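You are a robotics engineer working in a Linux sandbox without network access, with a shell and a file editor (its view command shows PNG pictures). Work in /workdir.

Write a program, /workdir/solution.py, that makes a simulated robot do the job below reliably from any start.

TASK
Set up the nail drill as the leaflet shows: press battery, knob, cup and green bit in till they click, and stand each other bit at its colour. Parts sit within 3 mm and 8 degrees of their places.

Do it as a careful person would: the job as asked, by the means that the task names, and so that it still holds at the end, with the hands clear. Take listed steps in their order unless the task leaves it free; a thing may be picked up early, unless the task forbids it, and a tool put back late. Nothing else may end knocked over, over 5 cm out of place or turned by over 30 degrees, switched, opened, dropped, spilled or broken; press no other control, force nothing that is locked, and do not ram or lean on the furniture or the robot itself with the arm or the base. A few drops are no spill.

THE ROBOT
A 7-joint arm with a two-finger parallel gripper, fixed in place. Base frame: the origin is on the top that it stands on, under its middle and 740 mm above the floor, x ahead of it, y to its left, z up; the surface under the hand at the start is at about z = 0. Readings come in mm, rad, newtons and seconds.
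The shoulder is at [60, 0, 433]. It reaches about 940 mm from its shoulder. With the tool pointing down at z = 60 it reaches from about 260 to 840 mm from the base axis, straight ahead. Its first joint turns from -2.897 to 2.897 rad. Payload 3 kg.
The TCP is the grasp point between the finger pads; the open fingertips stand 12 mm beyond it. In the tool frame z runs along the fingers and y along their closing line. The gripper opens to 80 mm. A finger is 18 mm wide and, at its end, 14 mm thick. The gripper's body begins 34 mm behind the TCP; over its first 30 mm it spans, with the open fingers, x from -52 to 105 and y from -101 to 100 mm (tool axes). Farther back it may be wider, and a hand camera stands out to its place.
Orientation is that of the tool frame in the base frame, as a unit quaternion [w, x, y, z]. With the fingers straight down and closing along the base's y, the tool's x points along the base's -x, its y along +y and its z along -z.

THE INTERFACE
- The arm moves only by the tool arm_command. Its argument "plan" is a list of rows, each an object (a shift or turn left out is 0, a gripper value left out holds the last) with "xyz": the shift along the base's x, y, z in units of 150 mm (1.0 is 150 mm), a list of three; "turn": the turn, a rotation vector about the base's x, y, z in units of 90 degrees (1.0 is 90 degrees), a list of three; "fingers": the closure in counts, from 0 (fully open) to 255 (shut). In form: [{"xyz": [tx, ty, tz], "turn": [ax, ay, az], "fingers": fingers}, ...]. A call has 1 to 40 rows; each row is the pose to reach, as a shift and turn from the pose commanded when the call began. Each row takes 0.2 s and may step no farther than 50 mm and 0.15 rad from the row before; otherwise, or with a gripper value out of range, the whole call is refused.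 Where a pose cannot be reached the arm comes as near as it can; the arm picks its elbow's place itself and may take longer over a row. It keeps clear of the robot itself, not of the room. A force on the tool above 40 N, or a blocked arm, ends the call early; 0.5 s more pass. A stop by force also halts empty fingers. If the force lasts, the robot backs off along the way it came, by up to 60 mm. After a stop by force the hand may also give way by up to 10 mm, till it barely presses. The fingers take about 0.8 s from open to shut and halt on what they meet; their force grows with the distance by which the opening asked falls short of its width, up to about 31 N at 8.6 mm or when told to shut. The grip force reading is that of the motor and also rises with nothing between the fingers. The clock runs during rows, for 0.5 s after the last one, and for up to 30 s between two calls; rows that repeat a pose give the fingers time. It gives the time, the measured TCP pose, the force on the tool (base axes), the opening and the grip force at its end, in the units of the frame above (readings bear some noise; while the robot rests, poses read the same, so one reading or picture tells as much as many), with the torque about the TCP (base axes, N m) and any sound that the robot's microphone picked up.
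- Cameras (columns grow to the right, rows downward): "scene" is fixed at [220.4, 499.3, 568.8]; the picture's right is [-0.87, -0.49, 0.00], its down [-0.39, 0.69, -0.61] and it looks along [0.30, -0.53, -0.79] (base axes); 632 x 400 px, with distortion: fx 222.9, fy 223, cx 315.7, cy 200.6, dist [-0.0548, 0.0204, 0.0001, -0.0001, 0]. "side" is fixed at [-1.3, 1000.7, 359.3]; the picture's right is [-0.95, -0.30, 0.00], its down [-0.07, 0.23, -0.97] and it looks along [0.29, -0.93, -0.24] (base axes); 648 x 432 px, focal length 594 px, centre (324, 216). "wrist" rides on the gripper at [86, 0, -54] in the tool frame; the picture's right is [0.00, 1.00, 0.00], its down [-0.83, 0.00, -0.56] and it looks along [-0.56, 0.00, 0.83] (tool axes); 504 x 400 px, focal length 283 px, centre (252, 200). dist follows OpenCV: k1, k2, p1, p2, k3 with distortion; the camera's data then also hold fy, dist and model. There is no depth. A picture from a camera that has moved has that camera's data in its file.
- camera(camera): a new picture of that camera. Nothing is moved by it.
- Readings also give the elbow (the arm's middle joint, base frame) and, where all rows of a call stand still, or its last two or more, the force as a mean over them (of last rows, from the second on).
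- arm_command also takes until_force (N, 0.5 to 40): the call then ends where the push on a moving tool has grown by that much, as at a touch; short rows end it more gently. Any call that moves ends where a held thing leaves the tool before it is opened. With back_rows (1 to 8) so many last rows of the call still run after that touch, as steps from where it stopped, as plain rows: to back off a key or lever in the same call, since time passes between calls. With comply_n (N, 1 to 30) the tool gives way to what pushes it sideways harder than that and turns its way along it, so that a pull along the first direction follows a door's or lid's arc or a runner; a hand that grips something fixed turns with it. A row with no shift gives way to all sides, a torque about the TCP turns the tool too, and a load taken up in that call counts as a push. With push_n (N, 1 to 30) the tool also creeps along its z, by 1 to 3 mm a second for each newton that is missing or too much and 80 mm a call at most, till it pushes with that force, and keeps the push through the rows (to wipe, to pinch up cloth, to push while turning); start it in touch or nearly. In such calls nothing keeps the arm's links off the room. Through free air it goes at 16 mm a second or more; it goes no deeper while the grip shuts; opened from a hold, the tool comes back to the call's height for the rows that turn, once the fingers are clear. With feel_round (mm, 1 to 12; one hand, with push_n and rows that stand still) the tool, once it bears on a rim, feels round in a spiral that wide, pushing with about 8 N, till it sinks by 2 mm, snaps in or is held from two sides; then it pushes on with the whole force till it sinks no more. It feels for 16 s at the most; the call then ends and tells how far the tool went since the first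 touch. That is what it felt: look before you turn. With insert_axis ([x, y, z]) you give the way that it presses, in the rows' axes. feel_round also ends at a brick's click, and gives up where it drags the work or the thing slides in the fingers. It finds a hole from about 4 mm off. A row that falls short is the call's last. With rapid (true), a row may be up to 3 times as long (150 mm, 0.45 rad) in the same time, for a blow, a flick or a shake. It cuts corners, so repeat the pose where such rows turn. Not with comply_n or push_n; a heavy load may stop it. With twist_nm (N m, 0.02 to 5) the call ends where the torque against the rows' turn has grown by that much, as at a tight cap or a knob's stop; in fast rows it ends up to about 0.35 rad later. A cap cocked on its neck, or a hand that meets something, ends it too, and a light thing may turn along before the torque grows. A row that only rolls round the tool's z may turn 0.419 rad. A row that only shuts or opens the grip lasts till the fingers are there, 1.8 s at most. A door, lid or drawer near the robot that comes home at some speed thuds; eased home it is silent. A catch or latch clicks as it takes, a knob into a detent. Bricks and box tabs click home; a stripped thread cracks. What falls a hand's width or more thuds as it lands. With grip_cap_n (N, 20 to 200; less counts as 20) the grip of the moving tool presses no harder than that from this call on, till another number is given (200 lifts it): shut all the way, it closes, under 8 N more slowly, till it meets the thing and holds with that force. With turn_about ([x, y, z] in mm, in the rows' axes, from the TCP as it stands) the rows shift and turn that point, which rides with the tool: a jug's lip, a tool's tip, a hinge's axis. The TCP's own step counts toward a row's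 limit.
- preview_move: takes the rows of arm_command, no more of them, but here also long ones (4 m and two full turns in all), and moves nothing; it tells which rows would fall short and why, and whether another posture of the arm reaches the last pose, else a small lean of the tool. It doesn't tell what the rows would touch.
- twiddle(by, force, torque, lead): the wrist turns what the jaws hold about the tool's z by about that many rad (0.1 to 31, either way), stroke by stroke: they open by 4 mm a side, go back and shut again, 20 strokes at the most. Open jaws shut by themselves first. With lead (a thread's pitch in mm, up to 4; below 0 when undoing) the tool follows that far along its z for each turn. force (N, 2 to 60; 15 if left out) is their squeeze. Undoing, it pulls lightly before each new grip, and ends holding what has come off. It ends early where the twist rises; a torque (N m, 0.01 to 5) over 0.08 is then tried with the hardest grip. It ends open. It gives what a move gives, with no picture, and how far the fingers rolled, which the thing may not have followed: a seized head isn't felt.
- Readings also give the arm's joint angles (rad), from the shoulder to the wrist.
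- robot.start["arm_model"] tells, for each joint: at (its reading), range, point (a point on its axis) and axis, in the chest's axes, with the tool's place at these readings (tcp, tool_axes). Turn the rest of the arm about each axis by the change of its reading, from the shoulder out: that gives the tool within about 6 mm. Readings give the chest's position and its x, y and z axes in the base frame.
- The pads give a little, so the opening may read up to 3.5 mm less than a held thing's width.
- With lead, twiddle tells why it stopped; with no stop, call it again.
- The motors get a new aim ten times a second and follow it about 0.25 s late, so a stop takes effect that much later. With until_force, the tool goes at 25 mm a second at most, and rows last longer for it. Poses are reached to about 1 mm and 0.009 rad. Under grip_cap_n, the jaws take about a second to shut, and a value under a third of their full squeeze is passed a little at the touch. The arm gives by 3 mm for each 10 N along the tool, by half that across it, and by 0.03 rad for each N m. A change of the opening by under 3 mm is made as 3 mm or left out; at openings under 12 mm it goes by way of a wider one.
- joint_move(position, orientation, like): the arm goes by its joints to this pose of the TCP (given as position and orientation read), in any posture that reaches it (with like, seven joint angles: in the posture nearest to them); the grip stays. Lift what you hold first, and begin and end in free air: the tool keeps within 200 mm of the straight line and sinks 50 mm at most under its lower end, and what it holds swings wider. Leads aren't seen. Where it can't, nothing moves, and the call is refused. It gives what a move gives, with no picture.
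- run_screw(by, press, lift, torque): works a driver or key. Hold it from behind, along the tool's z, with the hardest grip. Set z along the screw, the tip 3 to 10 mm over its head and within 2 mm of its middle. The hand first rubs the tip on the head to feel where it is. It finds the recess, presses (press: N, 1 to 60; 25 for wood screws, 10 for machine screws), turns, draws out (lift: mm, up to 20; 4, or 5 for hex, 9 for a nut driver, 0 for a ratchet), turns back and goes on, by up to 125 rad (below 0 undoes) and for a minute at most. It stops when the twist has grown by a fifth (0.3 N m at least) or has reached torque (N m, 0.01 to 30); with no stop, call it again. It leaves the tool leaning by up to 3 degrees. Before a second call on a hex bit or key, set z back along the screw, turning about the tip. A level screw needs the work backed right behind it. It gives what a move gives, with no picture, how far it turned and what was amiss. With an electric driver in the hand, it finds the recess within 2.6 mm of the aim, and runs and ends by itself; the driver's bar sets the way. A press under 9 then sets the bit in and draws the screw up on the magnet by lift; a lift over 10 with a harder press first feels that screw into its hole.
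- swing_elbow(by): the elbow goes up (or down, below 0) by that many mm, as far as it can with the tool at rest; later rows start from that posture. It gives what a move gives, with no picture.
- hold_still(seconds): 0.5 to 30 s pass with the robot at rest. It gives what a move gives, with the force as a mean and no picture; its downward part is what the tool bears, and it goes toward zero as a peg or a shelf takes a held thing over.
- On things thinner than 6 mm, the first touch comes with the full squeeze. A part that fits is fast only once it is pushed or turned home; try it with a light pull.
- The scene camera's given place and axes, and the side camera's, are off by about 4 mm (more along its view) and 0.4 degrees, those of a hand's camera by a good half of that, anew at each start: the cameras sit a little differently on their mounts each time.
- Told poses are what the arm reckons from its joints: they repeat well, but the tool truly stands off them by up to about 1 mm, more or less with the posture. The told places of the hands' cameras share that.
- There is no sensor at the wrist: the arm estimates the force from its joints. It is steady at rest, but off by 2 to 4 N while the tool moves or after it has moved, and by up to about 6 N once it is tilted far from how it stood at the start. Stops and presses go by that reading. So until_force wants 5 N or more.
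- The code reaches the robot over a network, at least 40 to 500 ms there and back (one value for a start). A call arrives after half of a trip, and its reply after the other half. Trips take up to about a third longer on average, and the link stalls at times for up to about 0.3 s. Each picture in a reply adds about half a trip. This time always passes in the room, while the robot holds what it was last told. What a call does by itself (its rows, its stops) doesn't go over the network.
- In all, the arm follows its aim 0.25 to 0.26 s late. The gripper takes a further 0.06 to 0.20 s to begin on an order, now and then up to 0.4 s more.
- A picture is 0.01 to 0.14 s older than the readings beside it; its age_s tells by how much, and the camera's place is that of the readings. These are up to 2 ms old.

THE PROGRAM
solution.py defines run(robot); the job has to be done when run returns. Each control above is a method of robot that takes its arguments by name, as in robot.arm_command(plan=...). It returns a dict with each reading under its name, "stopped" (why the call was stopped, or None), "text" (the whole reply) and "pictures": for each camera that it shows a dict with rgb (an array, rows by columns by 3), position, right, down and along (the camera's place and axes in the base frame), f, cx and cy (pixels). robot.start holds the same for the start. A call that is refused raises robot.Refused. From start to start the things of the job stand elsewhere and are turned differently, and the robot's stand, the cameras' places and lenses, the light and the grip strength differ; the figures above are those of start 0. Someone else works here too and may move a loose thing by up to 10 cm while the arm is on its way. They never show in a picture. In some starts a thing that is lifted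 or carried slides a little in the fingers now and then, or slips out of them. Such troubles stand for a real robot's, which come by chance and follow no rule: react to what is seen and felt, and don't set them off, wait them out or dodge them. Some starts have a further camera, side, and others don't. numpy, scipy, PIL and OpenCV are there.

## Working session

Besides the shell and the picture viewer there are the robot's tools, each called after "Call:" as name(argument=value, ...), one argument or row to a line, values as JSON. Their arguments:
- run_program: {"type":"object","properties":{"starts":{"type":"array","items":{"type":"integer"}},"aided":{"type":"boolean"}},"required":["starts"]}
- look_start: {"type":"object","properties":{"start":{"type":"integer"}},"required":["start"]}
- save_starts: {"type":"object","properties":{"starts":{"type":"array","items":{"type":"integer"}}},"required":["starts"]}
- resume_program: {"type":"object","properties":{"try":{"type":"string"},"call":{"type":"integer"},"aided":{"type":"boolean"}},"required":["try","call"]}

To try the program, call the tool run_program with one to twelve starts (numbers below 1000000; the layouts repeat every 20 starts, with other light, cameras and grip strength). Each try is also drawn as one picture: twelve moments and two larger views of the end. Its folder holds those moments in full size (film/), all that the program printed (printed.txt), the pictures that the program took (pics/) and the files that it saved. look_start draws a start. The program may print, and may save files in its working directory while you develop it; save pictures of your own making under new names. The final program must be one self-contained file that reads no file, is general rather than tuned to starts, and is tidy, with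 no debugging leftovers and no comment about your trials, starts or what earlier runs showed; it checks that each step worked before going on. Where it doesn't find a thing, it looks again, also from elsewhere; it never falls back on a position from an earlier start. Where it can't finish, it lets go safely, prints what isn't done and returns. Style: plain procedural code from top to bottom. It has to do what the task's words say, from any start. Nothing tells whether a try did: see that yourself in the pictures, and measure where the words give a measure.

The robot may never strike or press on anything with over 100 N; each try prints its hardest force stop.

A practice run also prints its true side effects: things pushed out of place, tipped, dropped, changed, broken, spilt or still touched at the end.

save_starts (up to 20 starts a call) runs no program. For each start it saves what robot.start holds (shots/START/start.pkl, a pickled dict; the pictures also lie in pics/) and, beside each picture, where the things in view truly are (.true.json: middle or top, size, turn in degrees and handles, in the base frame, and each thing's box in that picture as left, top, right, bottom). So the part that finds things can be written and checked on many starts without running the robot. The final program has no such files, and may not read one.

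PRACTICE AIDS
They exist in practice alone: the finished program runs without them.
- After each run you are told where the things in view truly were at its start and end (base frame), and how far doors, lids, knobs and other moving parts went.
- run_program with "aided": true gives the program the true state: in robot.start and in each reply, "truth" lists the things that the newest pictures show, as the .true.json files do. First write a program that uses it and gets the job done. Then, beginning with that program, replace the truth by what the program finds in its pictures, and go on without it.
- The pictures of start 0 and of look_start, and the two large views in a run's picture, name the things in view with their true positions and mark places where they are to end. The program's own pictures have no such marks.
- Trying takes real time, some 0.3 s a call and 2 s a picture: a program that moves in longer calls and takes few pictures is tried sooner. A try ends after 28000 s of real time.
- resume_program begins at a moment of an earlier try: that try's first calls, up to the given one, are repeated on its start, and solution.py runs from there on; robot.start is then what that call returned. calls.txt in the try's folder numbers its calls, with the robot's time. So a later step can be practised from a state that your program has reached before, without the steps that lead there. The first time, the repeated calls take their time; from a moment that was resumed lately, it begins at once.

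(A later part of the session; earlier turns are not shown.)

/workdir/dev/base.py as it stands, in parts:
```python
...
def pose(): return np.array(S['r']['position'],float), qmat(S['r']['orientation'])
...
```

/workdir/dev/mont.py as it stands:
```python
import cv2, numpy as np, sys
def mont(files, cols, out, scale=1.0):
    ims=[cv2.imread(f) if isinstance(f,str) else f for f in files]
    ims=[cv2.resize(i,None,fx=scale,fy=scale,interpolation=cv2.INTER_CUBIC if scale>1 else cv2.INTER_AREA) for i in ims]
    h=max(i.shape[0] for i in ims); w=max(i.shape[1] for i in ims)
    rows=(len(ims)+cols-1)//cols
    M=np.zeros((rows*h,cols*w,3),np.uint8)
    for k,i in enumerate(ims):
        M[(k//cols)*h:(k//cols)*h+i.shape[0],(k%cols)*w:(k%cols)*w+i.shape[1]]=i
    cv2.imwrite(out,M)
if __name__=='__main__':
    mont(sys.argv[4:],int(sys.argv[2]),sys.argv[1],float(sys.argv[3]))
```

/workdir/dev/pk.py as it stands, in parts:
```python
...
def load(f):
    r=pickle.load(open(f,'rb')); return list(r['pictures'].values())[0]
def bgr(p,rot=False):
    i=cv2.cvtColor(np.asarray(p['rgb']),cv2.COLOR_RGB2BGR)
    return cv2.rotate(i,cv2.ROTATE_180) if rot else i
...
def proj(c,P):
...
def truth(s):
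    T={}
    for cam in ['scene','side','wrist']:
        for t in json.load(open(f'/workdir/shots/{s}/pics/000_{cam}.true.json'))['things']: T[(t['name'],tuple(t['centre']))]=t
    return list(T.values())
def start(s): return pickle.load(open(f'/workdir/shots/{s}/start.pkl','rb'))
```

View /workdir/out/a.png

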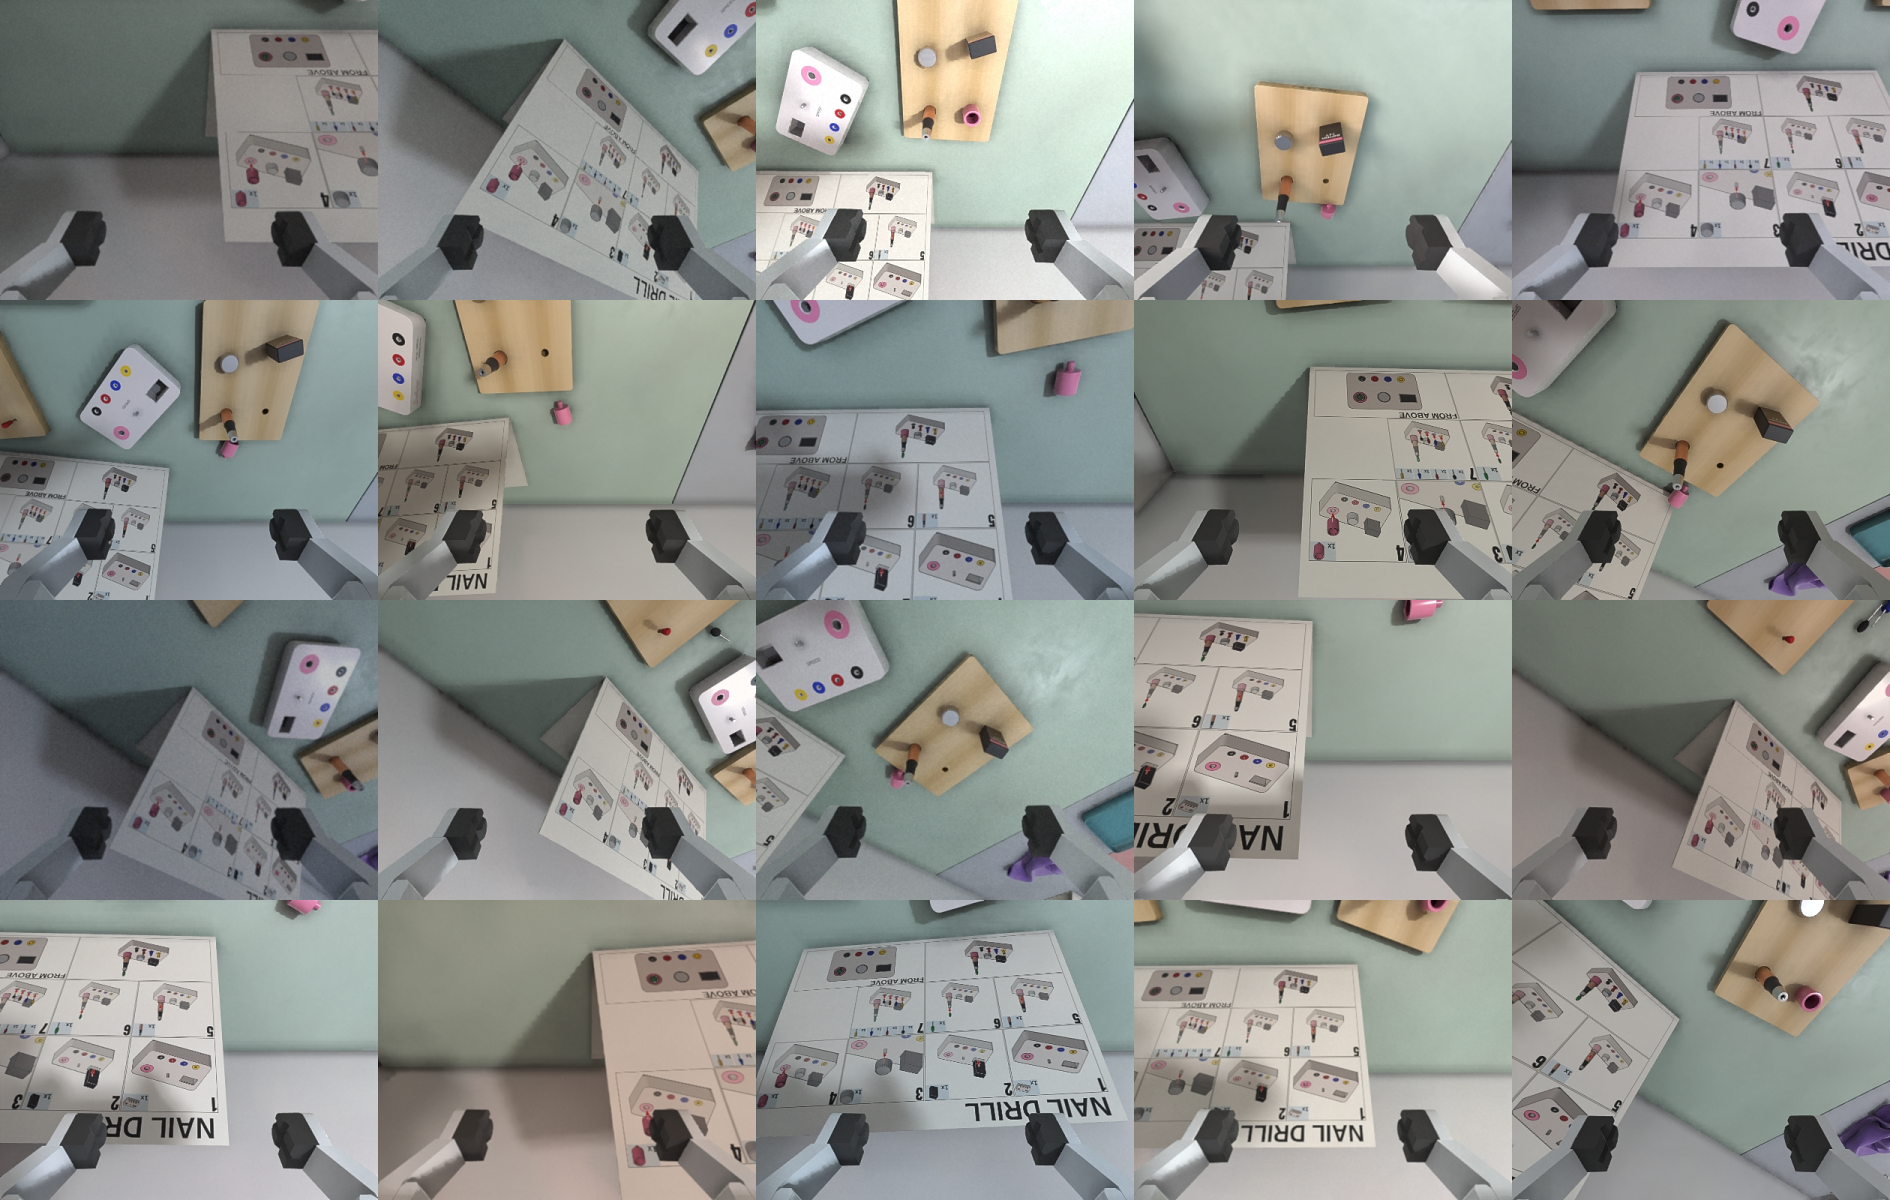

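View /workdir/out/b.png

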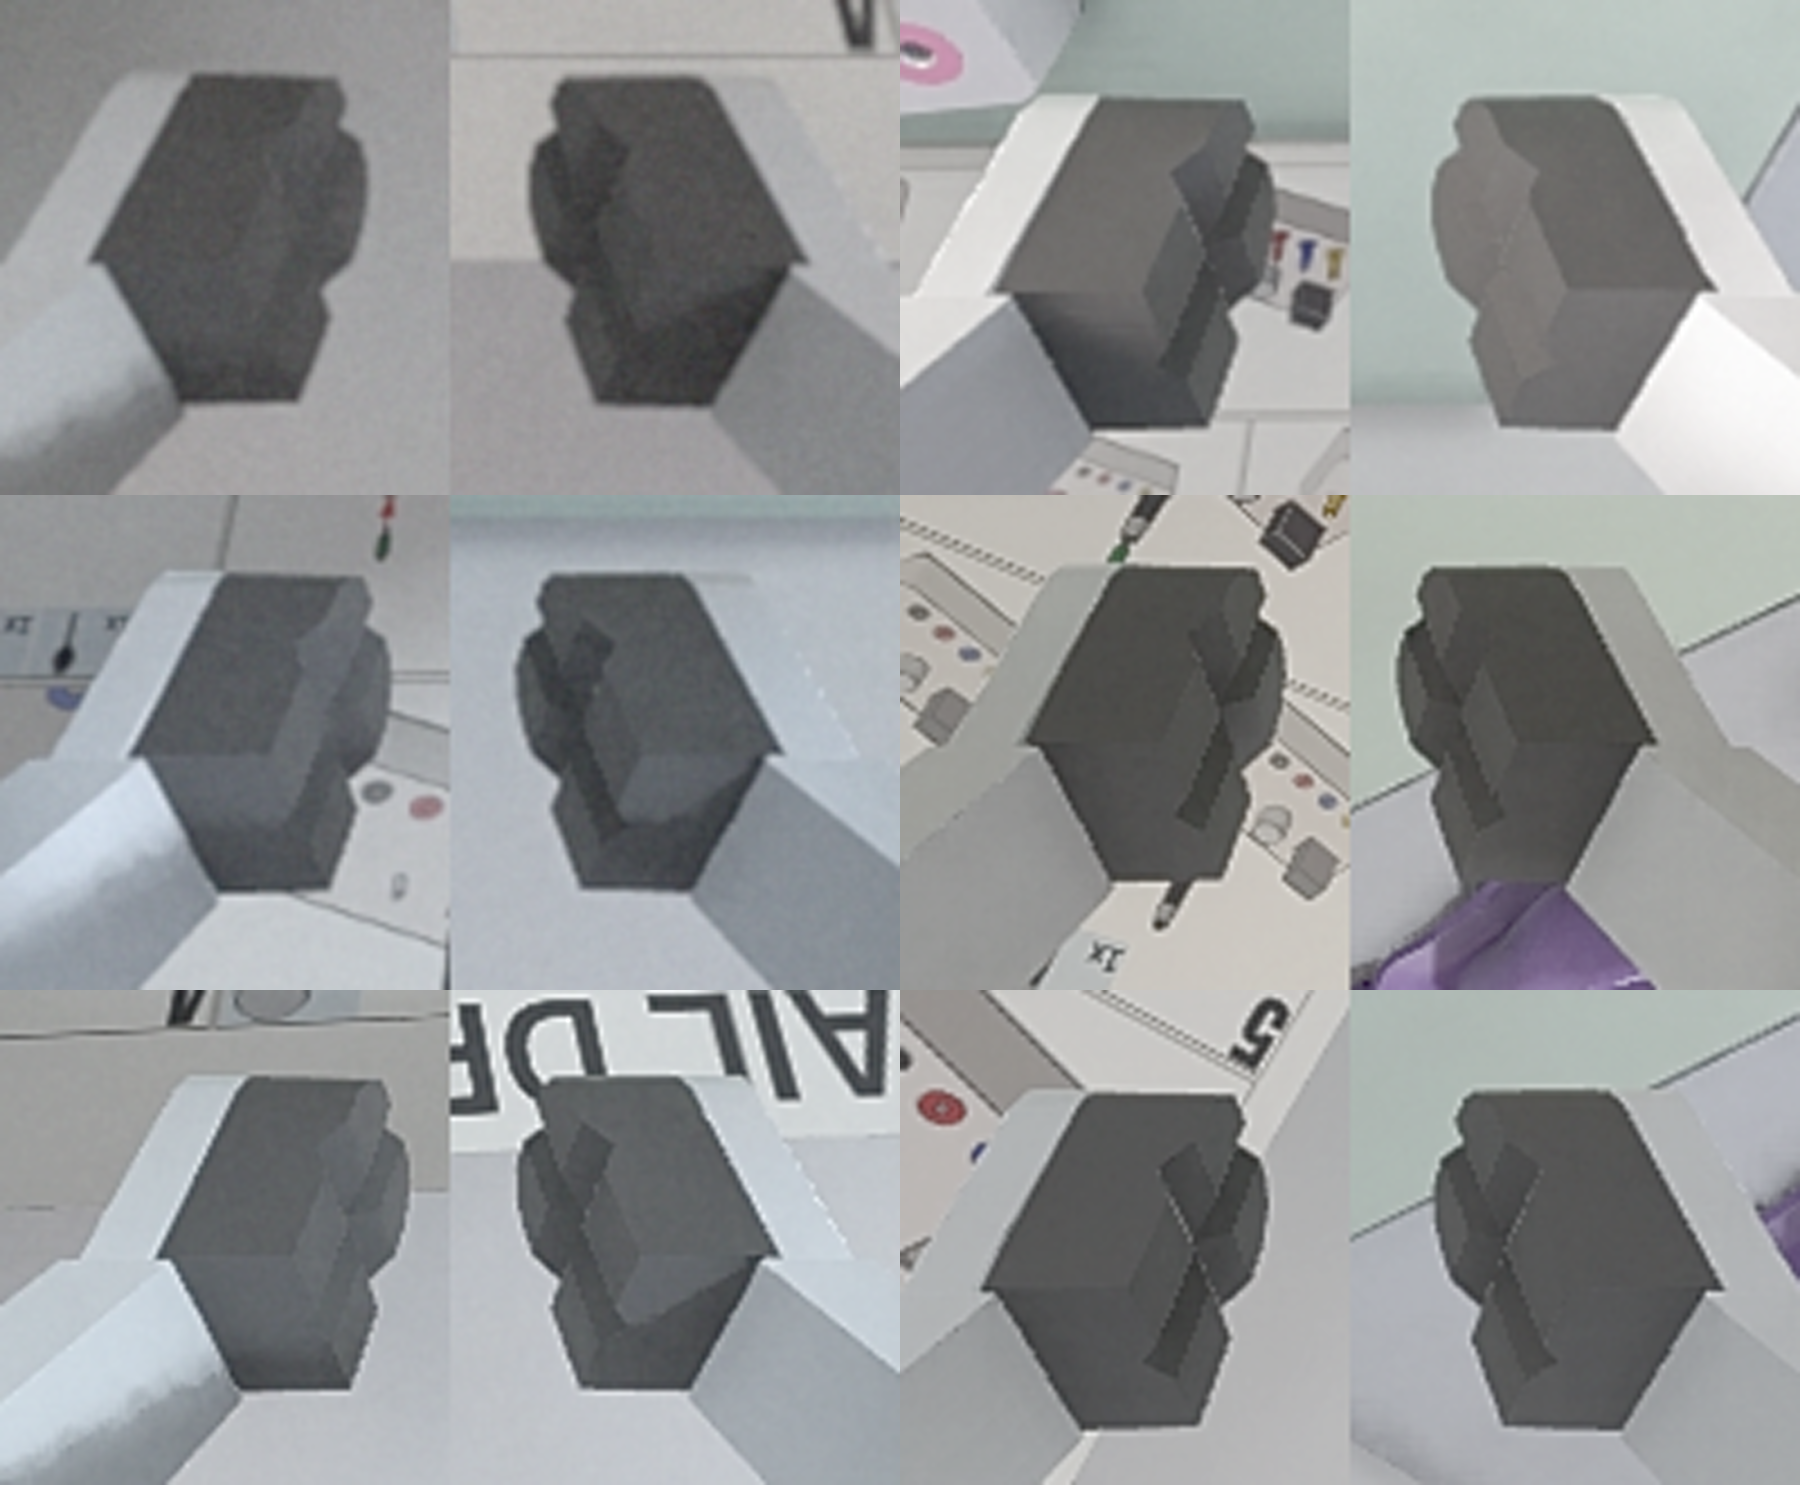

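```bash
cd /workdir; mkdir -p src; cat > src/a_head.py <<'E'
"""Set up the nail drill: battery, knob, cup, handpiece, green bit, then the other bits.

Lengths are in mm. A pose is a pair (position, rotation matrix) in the base frame.
"""
import cv2
import numpy as np
from scipy.optimize import least_squares
from scipy.spatial.transform import Rotation

X, Y, Z = np.eye(3)

# What the program knows at the moment: the robot, its last readings and the things found.
state = {}
things = {}


class Failed(Exception):
    """A step did not work."""


# ---------------------------------------------------------------- geometry

def unit(v):
    v = np.asarray(v, float)
    return v / (np.linalg.norm(v, axis=-1, keepdims=True) + 1e-12)


def turn(vector):
    return Rotation.from_rotvec(vector).as_matrix()


def turn_between(start, end):
    return Rotation.from_matrix(end @ start.T).as_rotvec()


def heading(angle):
    return np.stack([np.cos(angle), np.sin(angle), 0 * angle], -1)


def frame(z, x=X):
    """The rotation with this z axis whose x axis is nearest to x."""
    z = unit(z)
    if abs(unit(x) @ z) > 0.9999:
        x = np.roll(z, 1)
    x = unit(x - z * (x @ z))
    return np.stack([x, np.cross(z, x), z], 1)


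def angle_between(a, b):
    return np.degrees(np.arccos(np.clip(unit(a) @ unit(b), -1, 1)))


def compose(a, b):
    return a[0] + a[1] @ b[0], a[1] @ b[1]


def inverse(pose):
    return -pose[1].T @ pose[0], pose[1].T


def apply(pose, points):
    return np.asarray(points, float) @ pose[1].T + pose[0]


def shifted(pose, shift):
    return pose[0] + shift, pose[1]


def grid(*axes):
    return np.stack(np.meshgrid(*axes, indexing='ij'), -1).reshape(-1, len(axes))

E
cat > src/b_arm.py <<'E'

# ---------------------------------------------------------------- the arm and its room

SHOULDER = np.array([60.0, 0, 433])
JOINT_AXES = (2, 1, 2, 1, 2, 1, 2)
JOINT_STEPS = np.array([[0, 0, 0], [0, 0, 0], [0, 0, 316], [82.5, 0, 0], [-82.5, 0, 384],
                        [0, 0, 0], [-88, 0, 207]])
JOINT_LOW = np.array([-2.86, -1.72, -2.86, 0.11, -2.86, -0.57, -3.64])
JOINT_HIGH = np.array([2.86, 1.72, 2.86, 3.03, 2.86, 3.12, 2.07])
# Balls (x, y, z, radius) that cover the links, in the frame of the joint that carries them.
LINK_BALLS = {
    2: [(0, 0, -80, 65), (82, 45, 0, 65)],
    3: [(0, -45, 0, 65), (-80, 0, 90, 65)],
    4: [(0, 0, -220, 65), (0, 50, -165, 52), (0, 80, -115, 42), (0, 85, -65, 45), (0, 65, 0, 62)],
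    5: [(0, 0, 0, 56), (-45, 0, 0, 56), (-88, 0, -40, 52), (-88, 0, 5, 52), (-88, 0, 45, 50)]}
CAMERA = (np.array([86.0, 0, -54]), frame([-0.5614, 0, 0.8275], Y))
TIP = 12.0


def block(pose, size, rounded=False):
    """An obstacle: a box, or a cylinder along its z."""
    return pose[0], pose[1], np.asarray(size, float) / 2, rounded


def upright(x, y, z, yaw=0.0):
    return np.array([x, y, z], float), turn(Z * yaw)


TABLE = block(upright(0, 0, -500), (4000, 4000, 1000))
STAND = [block(upright(-25, 42, 85), (346, 346, 30)), block(upright(0, 0, 35), (280, 280, 70), True),
         block(upright(60, 0, 300), (160, 160, 400), True), block(upright(0, 0, 160), (200, 190, 120)),
         block(upright(60, 0, 433), (250, 250, 130), True), block(upright(-165, 165, 600), (90, 90, 1000), True)]


def shell(low, high, step):
    """Points on the faces of a box."""
    points = grid(*[np.linspace(a, b, int(np.ceil((b - a) / step)) + 1) for a, b in zip(low, high)])
    return points[((points == low) | (points == high)).any(1)]


def hand_points(gap):
    """Points on the hand (tool frame), each with the distance that it should keep from things."""
    pad = shell((-9, 0, -5), (9, 14, TIP), 6)
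    pad = pad[(abs(pad[:, 0]) < 8) | (pad[:, 2] < TIP)]
    pad = np.vstack([pad, grid([-8, 8], [0, 7, 14], [10.3])])
    shank = np.vstack([grid([-10, 0, 10], [y - 10, y], [z]) for y, z in ((18, -11), (23, -17), (27, -23), (27, -29))])
    finger = np.vstack([pad, shank]) + Y * gap / 2
    lens = apply(CAMERA, shell((-16, -16, -28), (16, 16, 4), 16))
    stalk = np.linspace((35, 0, -90), (85, 0, -62), 5)
    body = np.vstack([shell((-23, -101, -70), (23, 101, -34), 15), shell((-52, -17, -80), (-28, 17, -41), 18),
                      shell((-31, -103, -128), (31, 103, -85), 30), lens, stalk + 8 * Z,
                      grid([-50, -25], [-90, -60], [-135, -105])])
    points = np.vstack([finger, finger * (1, -1, 1), body])
    return points, np.r_[np.full(2 * len(pad) + 2 * len(shank), 1.0), np.full(len(body), 6.0)]


def distance_to(obstacle, points):
    centre, rotation, half, rounded = obstacle
    local = abs((points - centre) @ rotation)
    if rounded:
        local, half = np.stack([np.hypot(local[..., 0], local[..., 1]), local[..., 2]], -1), half[1:]
    local = local - half
    return np.sqrt((np.maximum(local, 0) ** 2).sum(-1)) + np.minimum(local.max(-1), 0)


def clearance(points, margins, obstacles):
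    """For each set of points (sets by points by 3), the least spare distance to the obstacles, 40 at most."""
    spare = np.full(len(points), 40.0)
    middle = (points.max(1) + points.min(1)) / 2
    reach = np.linalg.norm(points.max(1) - middle, axis=1) + margins.max() + 40
    for obstacle in obstacles:
        near = np.flatnonzero((spare > -3) & (distance_to(obstacle, middle) < reach))
        if len(near):
            spare[near] = np.minimum(spare[near], (distance_to(obstacle, points[near]) - margins).min(1))
    return spare


def spin(axis, angles):
    """Rotations about the y (1) or z (2) axis."""
    i, j = (axis + 1) % 3, (axis + 2) % 3
    rotation = np.zeros(np.shape(angles) + (3, 3))
    rotation[..., axis, axis] = 1
    rotation[..., i, i] = rotation[..., j, j] = np.cos(angles)
    rotation[..., j, i] = np.sin(angles)
    rotation[..., i, j] = -np.sin(angles)
    return rotation


def link_frames(joints):
    """The frames of the seven joints for many postures; the last one is the tool's."""
    position, rotation, frames = np.tile(SHOULDER, (len(joints), 1)), np.eye(3), []
    for k in range(7):
        position = position + rotation @ JOINT_STEPS[k]
        rotation = rotation @ spin(JOINT_AXES[k], joints[:, k])
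        frames.append((position, rotation))
    return frames


def carried(frames, points):
    return frames[0][:, None] + np.asarray(points, float) @ frames[1].transpose(0, 2, 1)


def stacked(poses):
    return np.array([p for p, _ in poses]), np.array([r for _, r in poses])


def hand_clearance(poses, gap, obstacles):
    points, margins = hand_points(gap)
    fingers = margins < 2
    return np.minimum(clearance(carried(poses, points[fingers]), margins[fingers], obstacles),
                      clearance(carried(poses, points[~fingers]), margins[~fingers], obstacles))


def arm_clearance(joints, obstacles):
    frames = link_frames(joints)
    spare = np.full(len(joints), 40.0)
    for link, balls in LINK_BALLS.items():
        balls = np.array(balls, float)
        spare = np.minimum(spare, clearance(carried(frames[link], balls[:, :3]), balls[:, 3] + 8, obstacles))
    return spare


def postures(pose, rolls=np.arange(-3.6, 2.05, 0.04)):
    """All postures that reach a pose, for these angles of the last joint."""
    hand = pose[1] @ spin(2, -rolls)
    span = pose[0] - hand @ JOINT_STEPS[6] - SHOULDER
    upper, lower = np.hypot(82.5, 316), np.hypot(82.5, 384)
    with np.errstate(invalid='ignore'):
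        elbow = np.arccos(((span ** 2).sum(1) - upper ** 2 - lower ** 2) / (2 * upper * lower))
        elbow += np.arctan2(82.5, 316) + np.arctan2(82.5, 384)
        forearm = spin(1, -elbow) @ np.array([82.5, 0, 316]) + JOINT_STEPS[4]
        seen = np.einsum('nij,ni->nj', hand, span)
        spread = np.arccos(forearm[:, 2] / np.hypot(seen[:, 0], seen[:, 2]))
    found = []
    for side in (1, -1):
        wrist = (np.arctan2(-seen[:, 0], seen[:, 2]) + side * spread + 1) % (2 * np.pi) - 1
        local = np.einsum('nij,nj->ni', spin(1, wrist), seen) * np.sign(forearm[:, :1])
        twist = np.arctan2(-local[:, 1], local[:, 0])
        top = hand @ spin(1, -wrist) @ spin(2, -twist) @ spin(1, -elbow)
        for lean in (1, -1):
            found.append(np.stack([np.arctan2(lean * top[:, 1, 2], lean * top[:, 0, 2]),
                                   lean * np.arccos(np.clip(top[:, 2, 2], -1, 1)),
                                   np.arctan2(lean * top[:, 2, 1], -lean * top[:, 2, 0]),
                                   elbow, twist, wrist, rolls], 1))
    found = np.vstack(found)
    return found[((found > JOINT_LOW) & (found < JOINT_HIGH)).all(1)]


def strain(joints):
    """How awkward postures are: near the joints' limits, or with the arm twisted."""
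    room = np.minimum(joints - JOINT_LOW, JOINT_HIGH - joints)
    return ((np.maximum(0.3 - room, 0) / 0.15) ** 2).sum(-1) + 0.5 * joints[..., 2] ** 2 + 0.15 * joints[..., 4] ** 2


def follow(joints, pose):
    """The posture that the arm comes to on a straight way to a pose, or None where it cannot."""
    joints = np.array(joints, float)
    for _ in range(40):
        frames = link_frames(joints[None])
        position, rotation = frames[6][0][0], frames[6][1][0]
        error = np.r_[(pose[0] - position) / 300, turn_between(rotation, pose[1])]
        if np.linalg.norm(error) < 1e-3:
            return joints
        axes = np.array([r[0][:, k] for (_, r), k in zip(frames, JOINT_AXES)])
        arms = position - np.array([p[0] for p, _ in frames])
        room = np.clip(np.minimum(joints - JOINT_LOW, JOINT_HIGH - joints) / 0.2, 0.02, 1)
        jacobian = np.hstack([np.cross(axes, arms) / 300, axes]).T * room
        step = room * (jacobian.T @ np.linalg.solve(jacobian @ jacobian.T + 1e-5 * np.eye(6), error))
        joints = np.clip(joints + step * min(1, 0.15 / abs(step).max()), JOINT_LOW + 0.01, JOINT_HIGH - 0.01)
    return None

E
cat > dev/t1.py <<'E'
exec(open('/workdir/src/a_head.py').read()+open('/workdir/src/b_arm.py').read())
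import pickle,time
for s in [0,3,8]:
    d=pickle.load(open(f'/workdir/shots/{s}/start.pkl','rb'))
    q=np.array([d['arm_model']['at']]); f=link_frames(q)[6]; print(f[0],d['position'])
    t=time.time(); Q=postures((f[0][0],f[1][0])); print(time.time()-t,len(Q))
    g=link_frames(Q)[6]; print(abs(g[0]-f[0]).max(),abs(g[1]-f[1]).max()); print(Q[np.argsort(strain(Q))[:2]].round(2),q.round(2))
    t=time.time(); print(follow(q[0],(f[0][0]+[0,0,-80],f[1][0])),time.time()-t)
print(hand_points(80)[0].shape)
import sys; sys.path.insert(0,'/workdir/dev')
from pk import *
ims=[]
rs=[l for l in open('/workdir/runs/004_start0/printed.txt') if l.startswith('go')]
import re
for n,k,gap in [('h0',2,80),('h2',3,0),('h3',4,17),('h4',5,17)]:
    c=load(f'/workdir/runs/004_start0/{n}.pkl'); q=np.array([eval(re.findall(r'\[[^\]]*,[^\]]*\]',rs[k])[0])])
    fr=link_frames(q); im=cv2.resize(bgr(c),None,fx=1.5,fy=1.5)
    for u in proj(c,carried(fr[6],hand_points(gap)[0])[0]): cv2.circle(im,tuple((u*1.5).astype(int)),1,(0,0,255),-1)
    for l,b in LINK_BALLS.items():
        b=np.array(b,float); P=carried(fr[l],b[:,:3])[0]
        for p,r in zip(P,b[:,3]): cv2.circle(im,tuple((proj(c,p[None])[0]*1.5).astype(int)),int(1.5*r*c['f']/((p-c['position'])@c['along'])),(0,255,0),1)
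    ims.append(im)
mont(ims,2,'/workdir/out/a.png')
ims=[]
for s,cam in [(0,'side'),(7,'side'),(6,'scene'),(9,'scene'),(3,'side'),(19,'scene')]:
    d=start(s); c=d['pictures'][cam]; fr=link_frames(np.array([d['joint angles']]));im=cv2.resize(bgr(c),None,fx=1.5,fy=1.5)
    for l,b in LINK_BALLS.items():
        b=np.array(b,float); P=carried(fr[l],b[:,:3])[0]
        for p,r in zip(P,b[:,3]):
            if (p-c['position'])@c['along']>100: cv2.circle(im,tuple((proj(c,p[None])[0]*1.5).astype(int)),int(1.5*r*c['f']/((p-c['position'])@c['along'])),(0,255,0),1)
    for o in STAND:
        if o[3]: P=np.array([[o[2][0]*np.cos(a),o[2][0]*np.sin(a),z] for a in np.arange(0,6.3,.1) for z in (-o[2][2],o[2][2])])
        else: P=shell(-o[2],o[2],10); P=P[(abs(abs(P)-o[2])<1e-6).sum(1)>=2]
        for u in proj(c,apply(o,P)): cv2.circle(im,tuple((u*1.5).astype(int)),1,(0,0,255),-1)
    for t in truth(s):
        if 'leaflet' in t['name']:
            L=upright(*t['centre'][:2],0,np.radians(t['yaw']))
            P=np.vstack([np.linspace((x,-96.5,0),(x,56,265),30) for x in (-210,210)]+[np.linspace((-210,y,z),(210,y,z),30) for y,z in ((-96.5,0),(96.5,0),(56,265))])
            for u in proj(c,apply(L,P)): cv2.circle(im,tuple((u*1.5).astype(int)),1,(255,0,0),-1)
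    ims.append(im)
mont(ims,2,'/workdir/out/b.png')
E
python3 dev/t1.py
```

```text
[[511.24195487 -44.31374584 327.2926641 ]] [511.2, -44.1, 327.3]
0.0007903575897216797 90
6.821210263296962e-13 1.175519100463096e-15
[[ 0.03 -0.13 -0.13  2.51 -0.02  0.76 -0.08]
 [-0.26 -0.13  0.16  2.51  0.03  0.76 -0.12]] [[ 0.28 -0.14 -0.38  2.51 -0.07  0.76 -0.04]]
[ 0.2930472   0.06059322 -0.38511418  2.55531701  0.04533728  0.53045711
 -0.13068366] 0.001520395278930664
[[137.06271862 530.13830046 274.23295542]] [137.1, 530.2, 274.3]
0.0006468296051025391 64
7.958078640513122e-13 1.4917537691228056e-15
[[ 1.36  0.19  0.06  2.27 -0.02  0.68  1.44]
 [ 1.55  0.19 -0.12  2.27  0.04  0.68  1.4 ]] [[ 1.42  0.19  0.01  2.27 -0.    0.68  1.43]]
[ 1.4201217   0.36792981  0.00596912  2.27175292 -0.00487673  0.50190207
  1.42959214] 0.0011892318725585938
[[ 471.80230638 -112.96569669  300.47733019]] [471.7, -112.8, 300.4]
0.0006380081176757812 89
4.547473508864641e-13 9.271961453824473e-16
[[-0.34 -0.14  0.07  2.62  0.02  0.67 -0.28]
 [-0.11 -0.15 -0.16  2.62 -0.04  0.67 -0.24]] [[ 0.44 -0.19 -0.72  2.61 -0.2   0.68 -0.12]]
[ 0.50913217  0.09754972 -0.74881127  2.64082934  0.1579986   0.43385351
 -0.38077038] 0.0014369487762451172
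(535, 3)Traceback (most recent call last):
  File "/workdir/dev/t1.py", line 34, in <module>
    for u in proj(c,apply(o,P)): cv2.circle(im,tuple((u*1.5).astype(int)),1,(0,0,255),-1)
                                 ~~~~~~~~~~^^^^^^^^^^^^^^^^^^^^^^^^^^^^^^^^^^^^^^^^^^^^^^
cv2.error: OpenCV(4.12.0) :-1: error: (-5:Bad argument) in function 'circle'
> Overload resolution failed:
>  - Can't parse 'center'. Sequence item with index 1 has a wrong type
>  - Can't parse 'center'. Sequence item with index 1 has a wrong type
```

View /workdir/out/a.png

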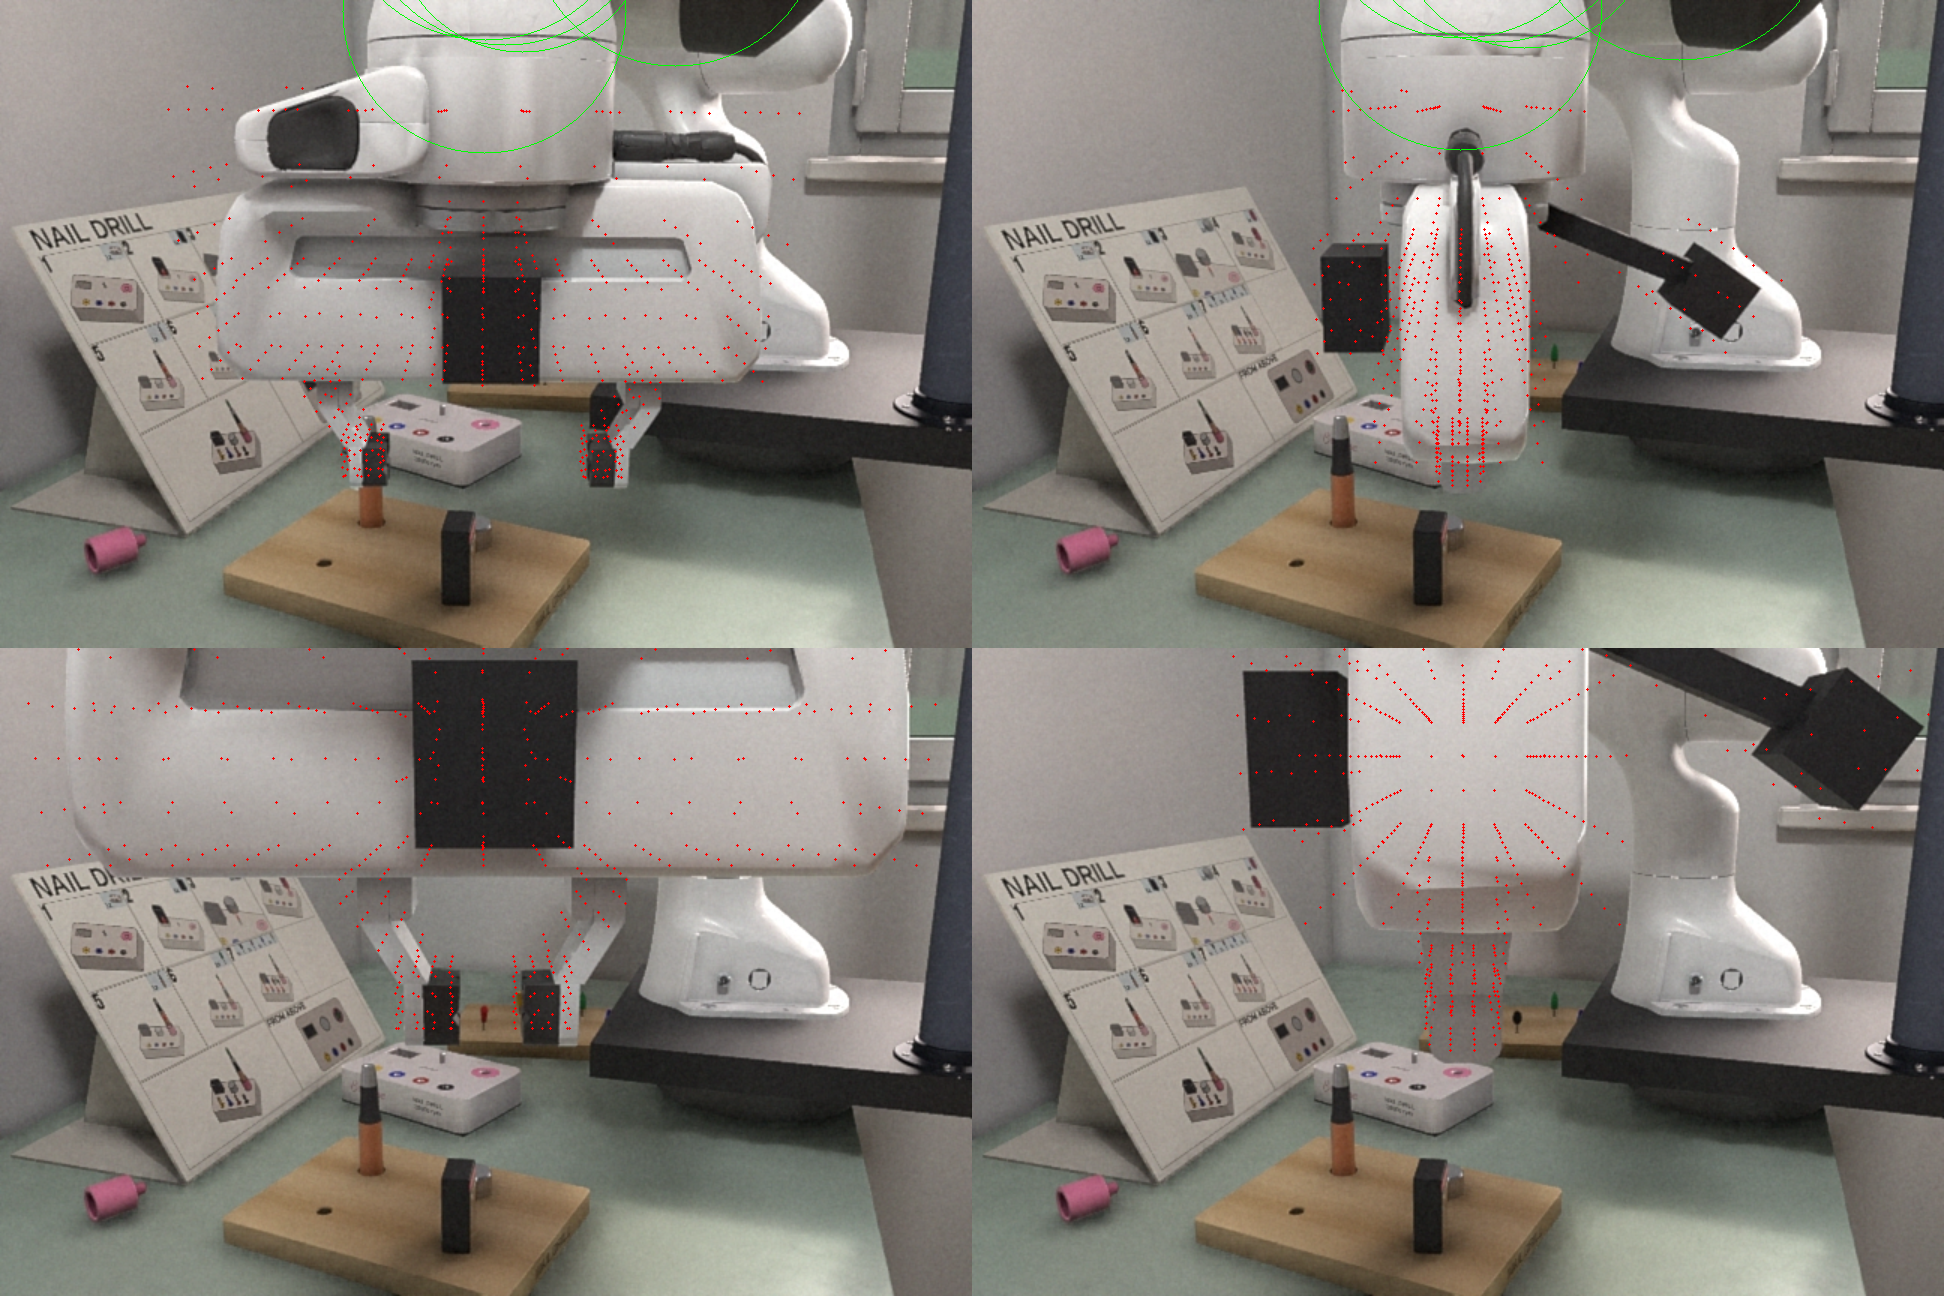

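View /workdir/out/b.png

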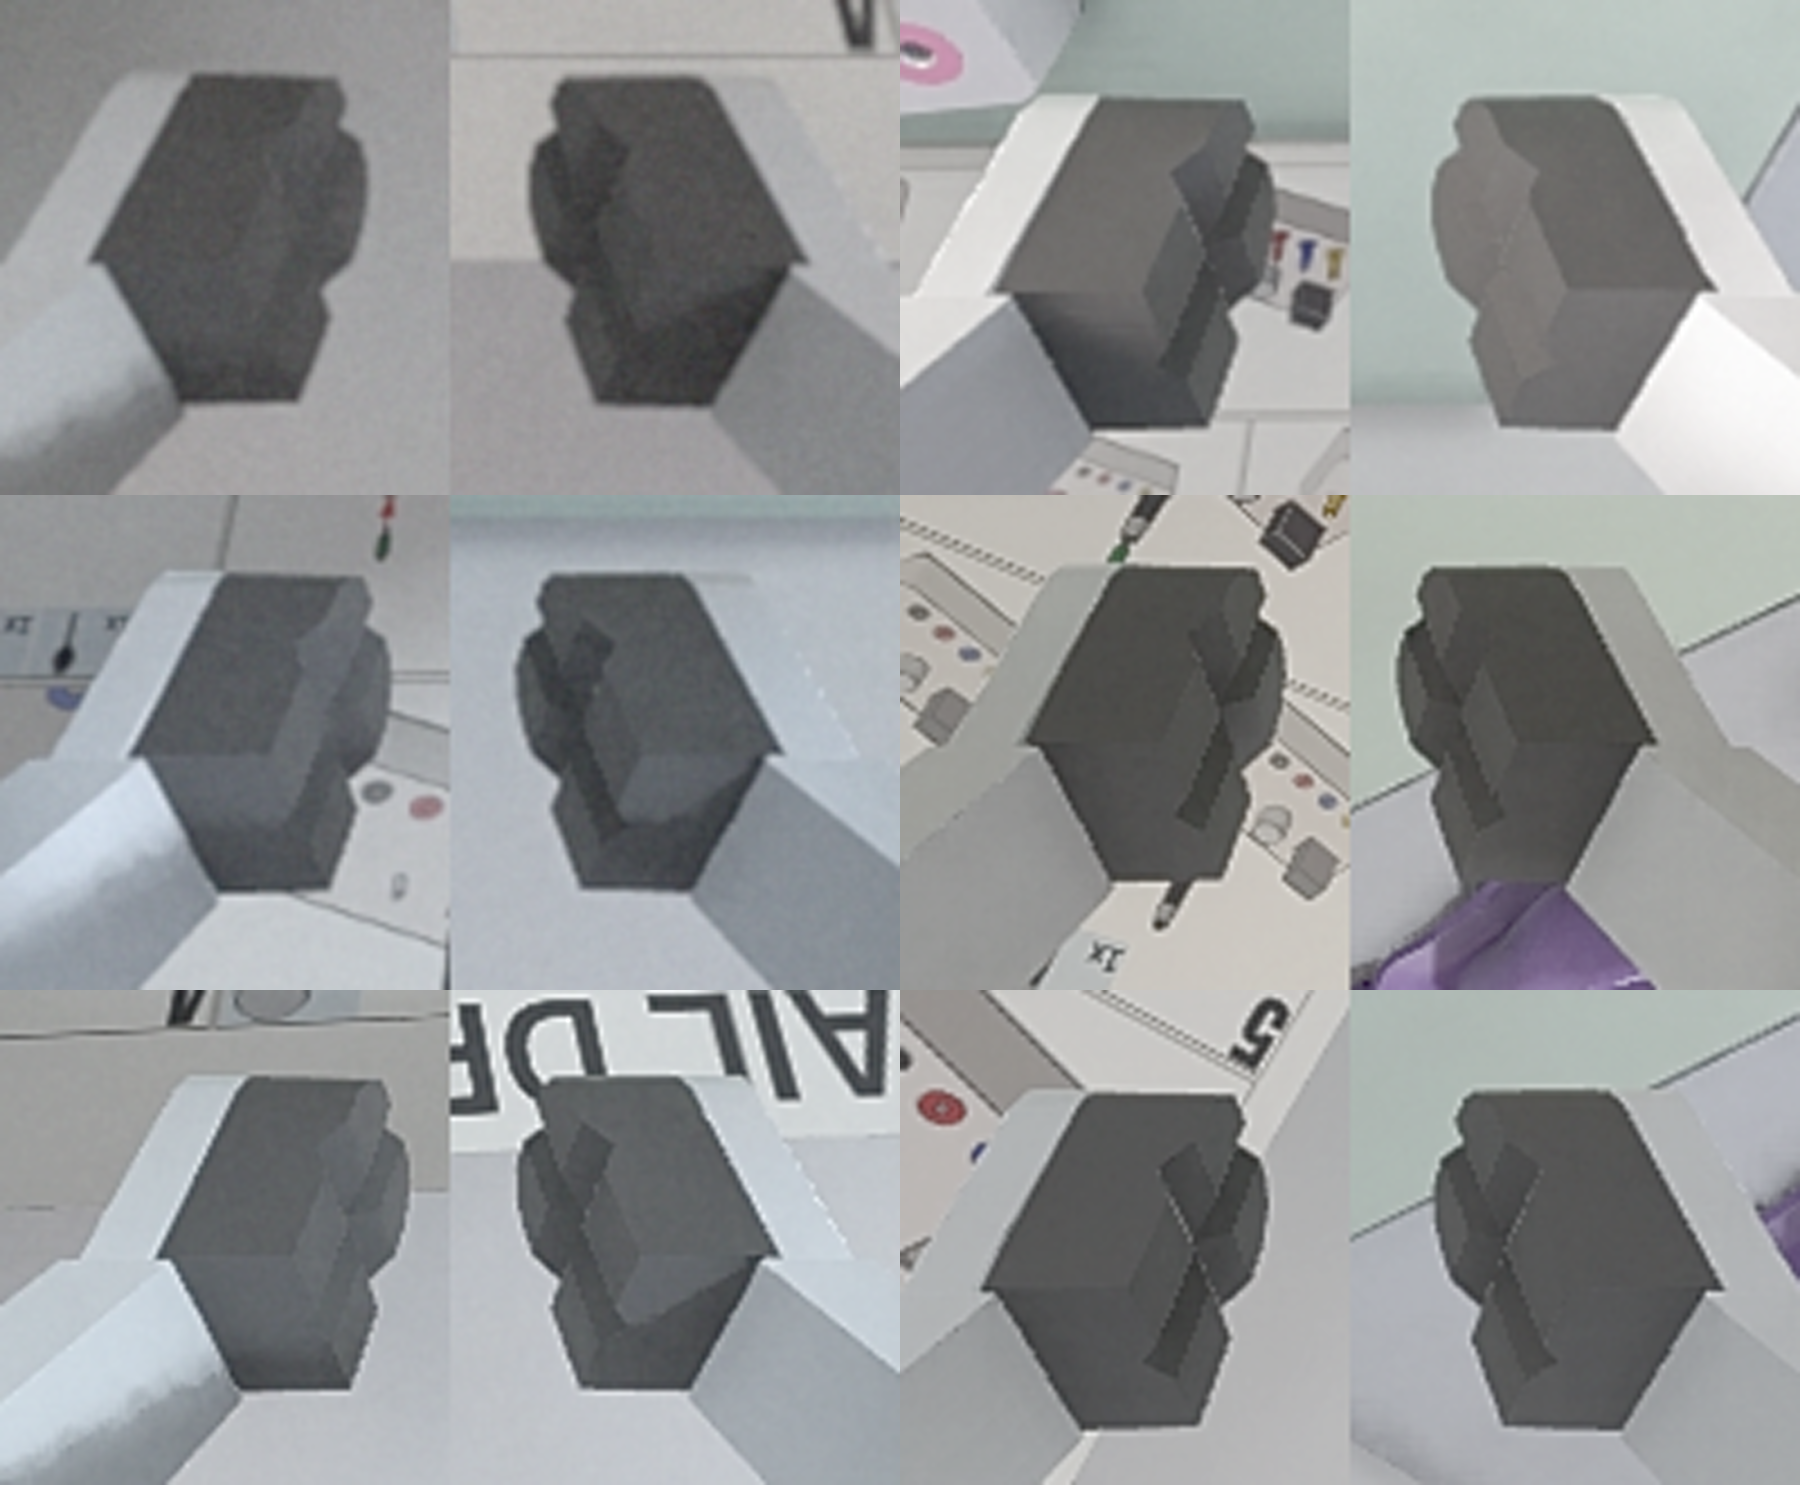

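```bash
cd /workdir; sed -i 's/tuple((u\*1.5).astype(int))/tuple(int(v) for v in np.clip(u*1.5,-9999,9999))/g' dev/t1.py; python3 dev/t1.py | tail -1
```

```text
(535, 3)
```

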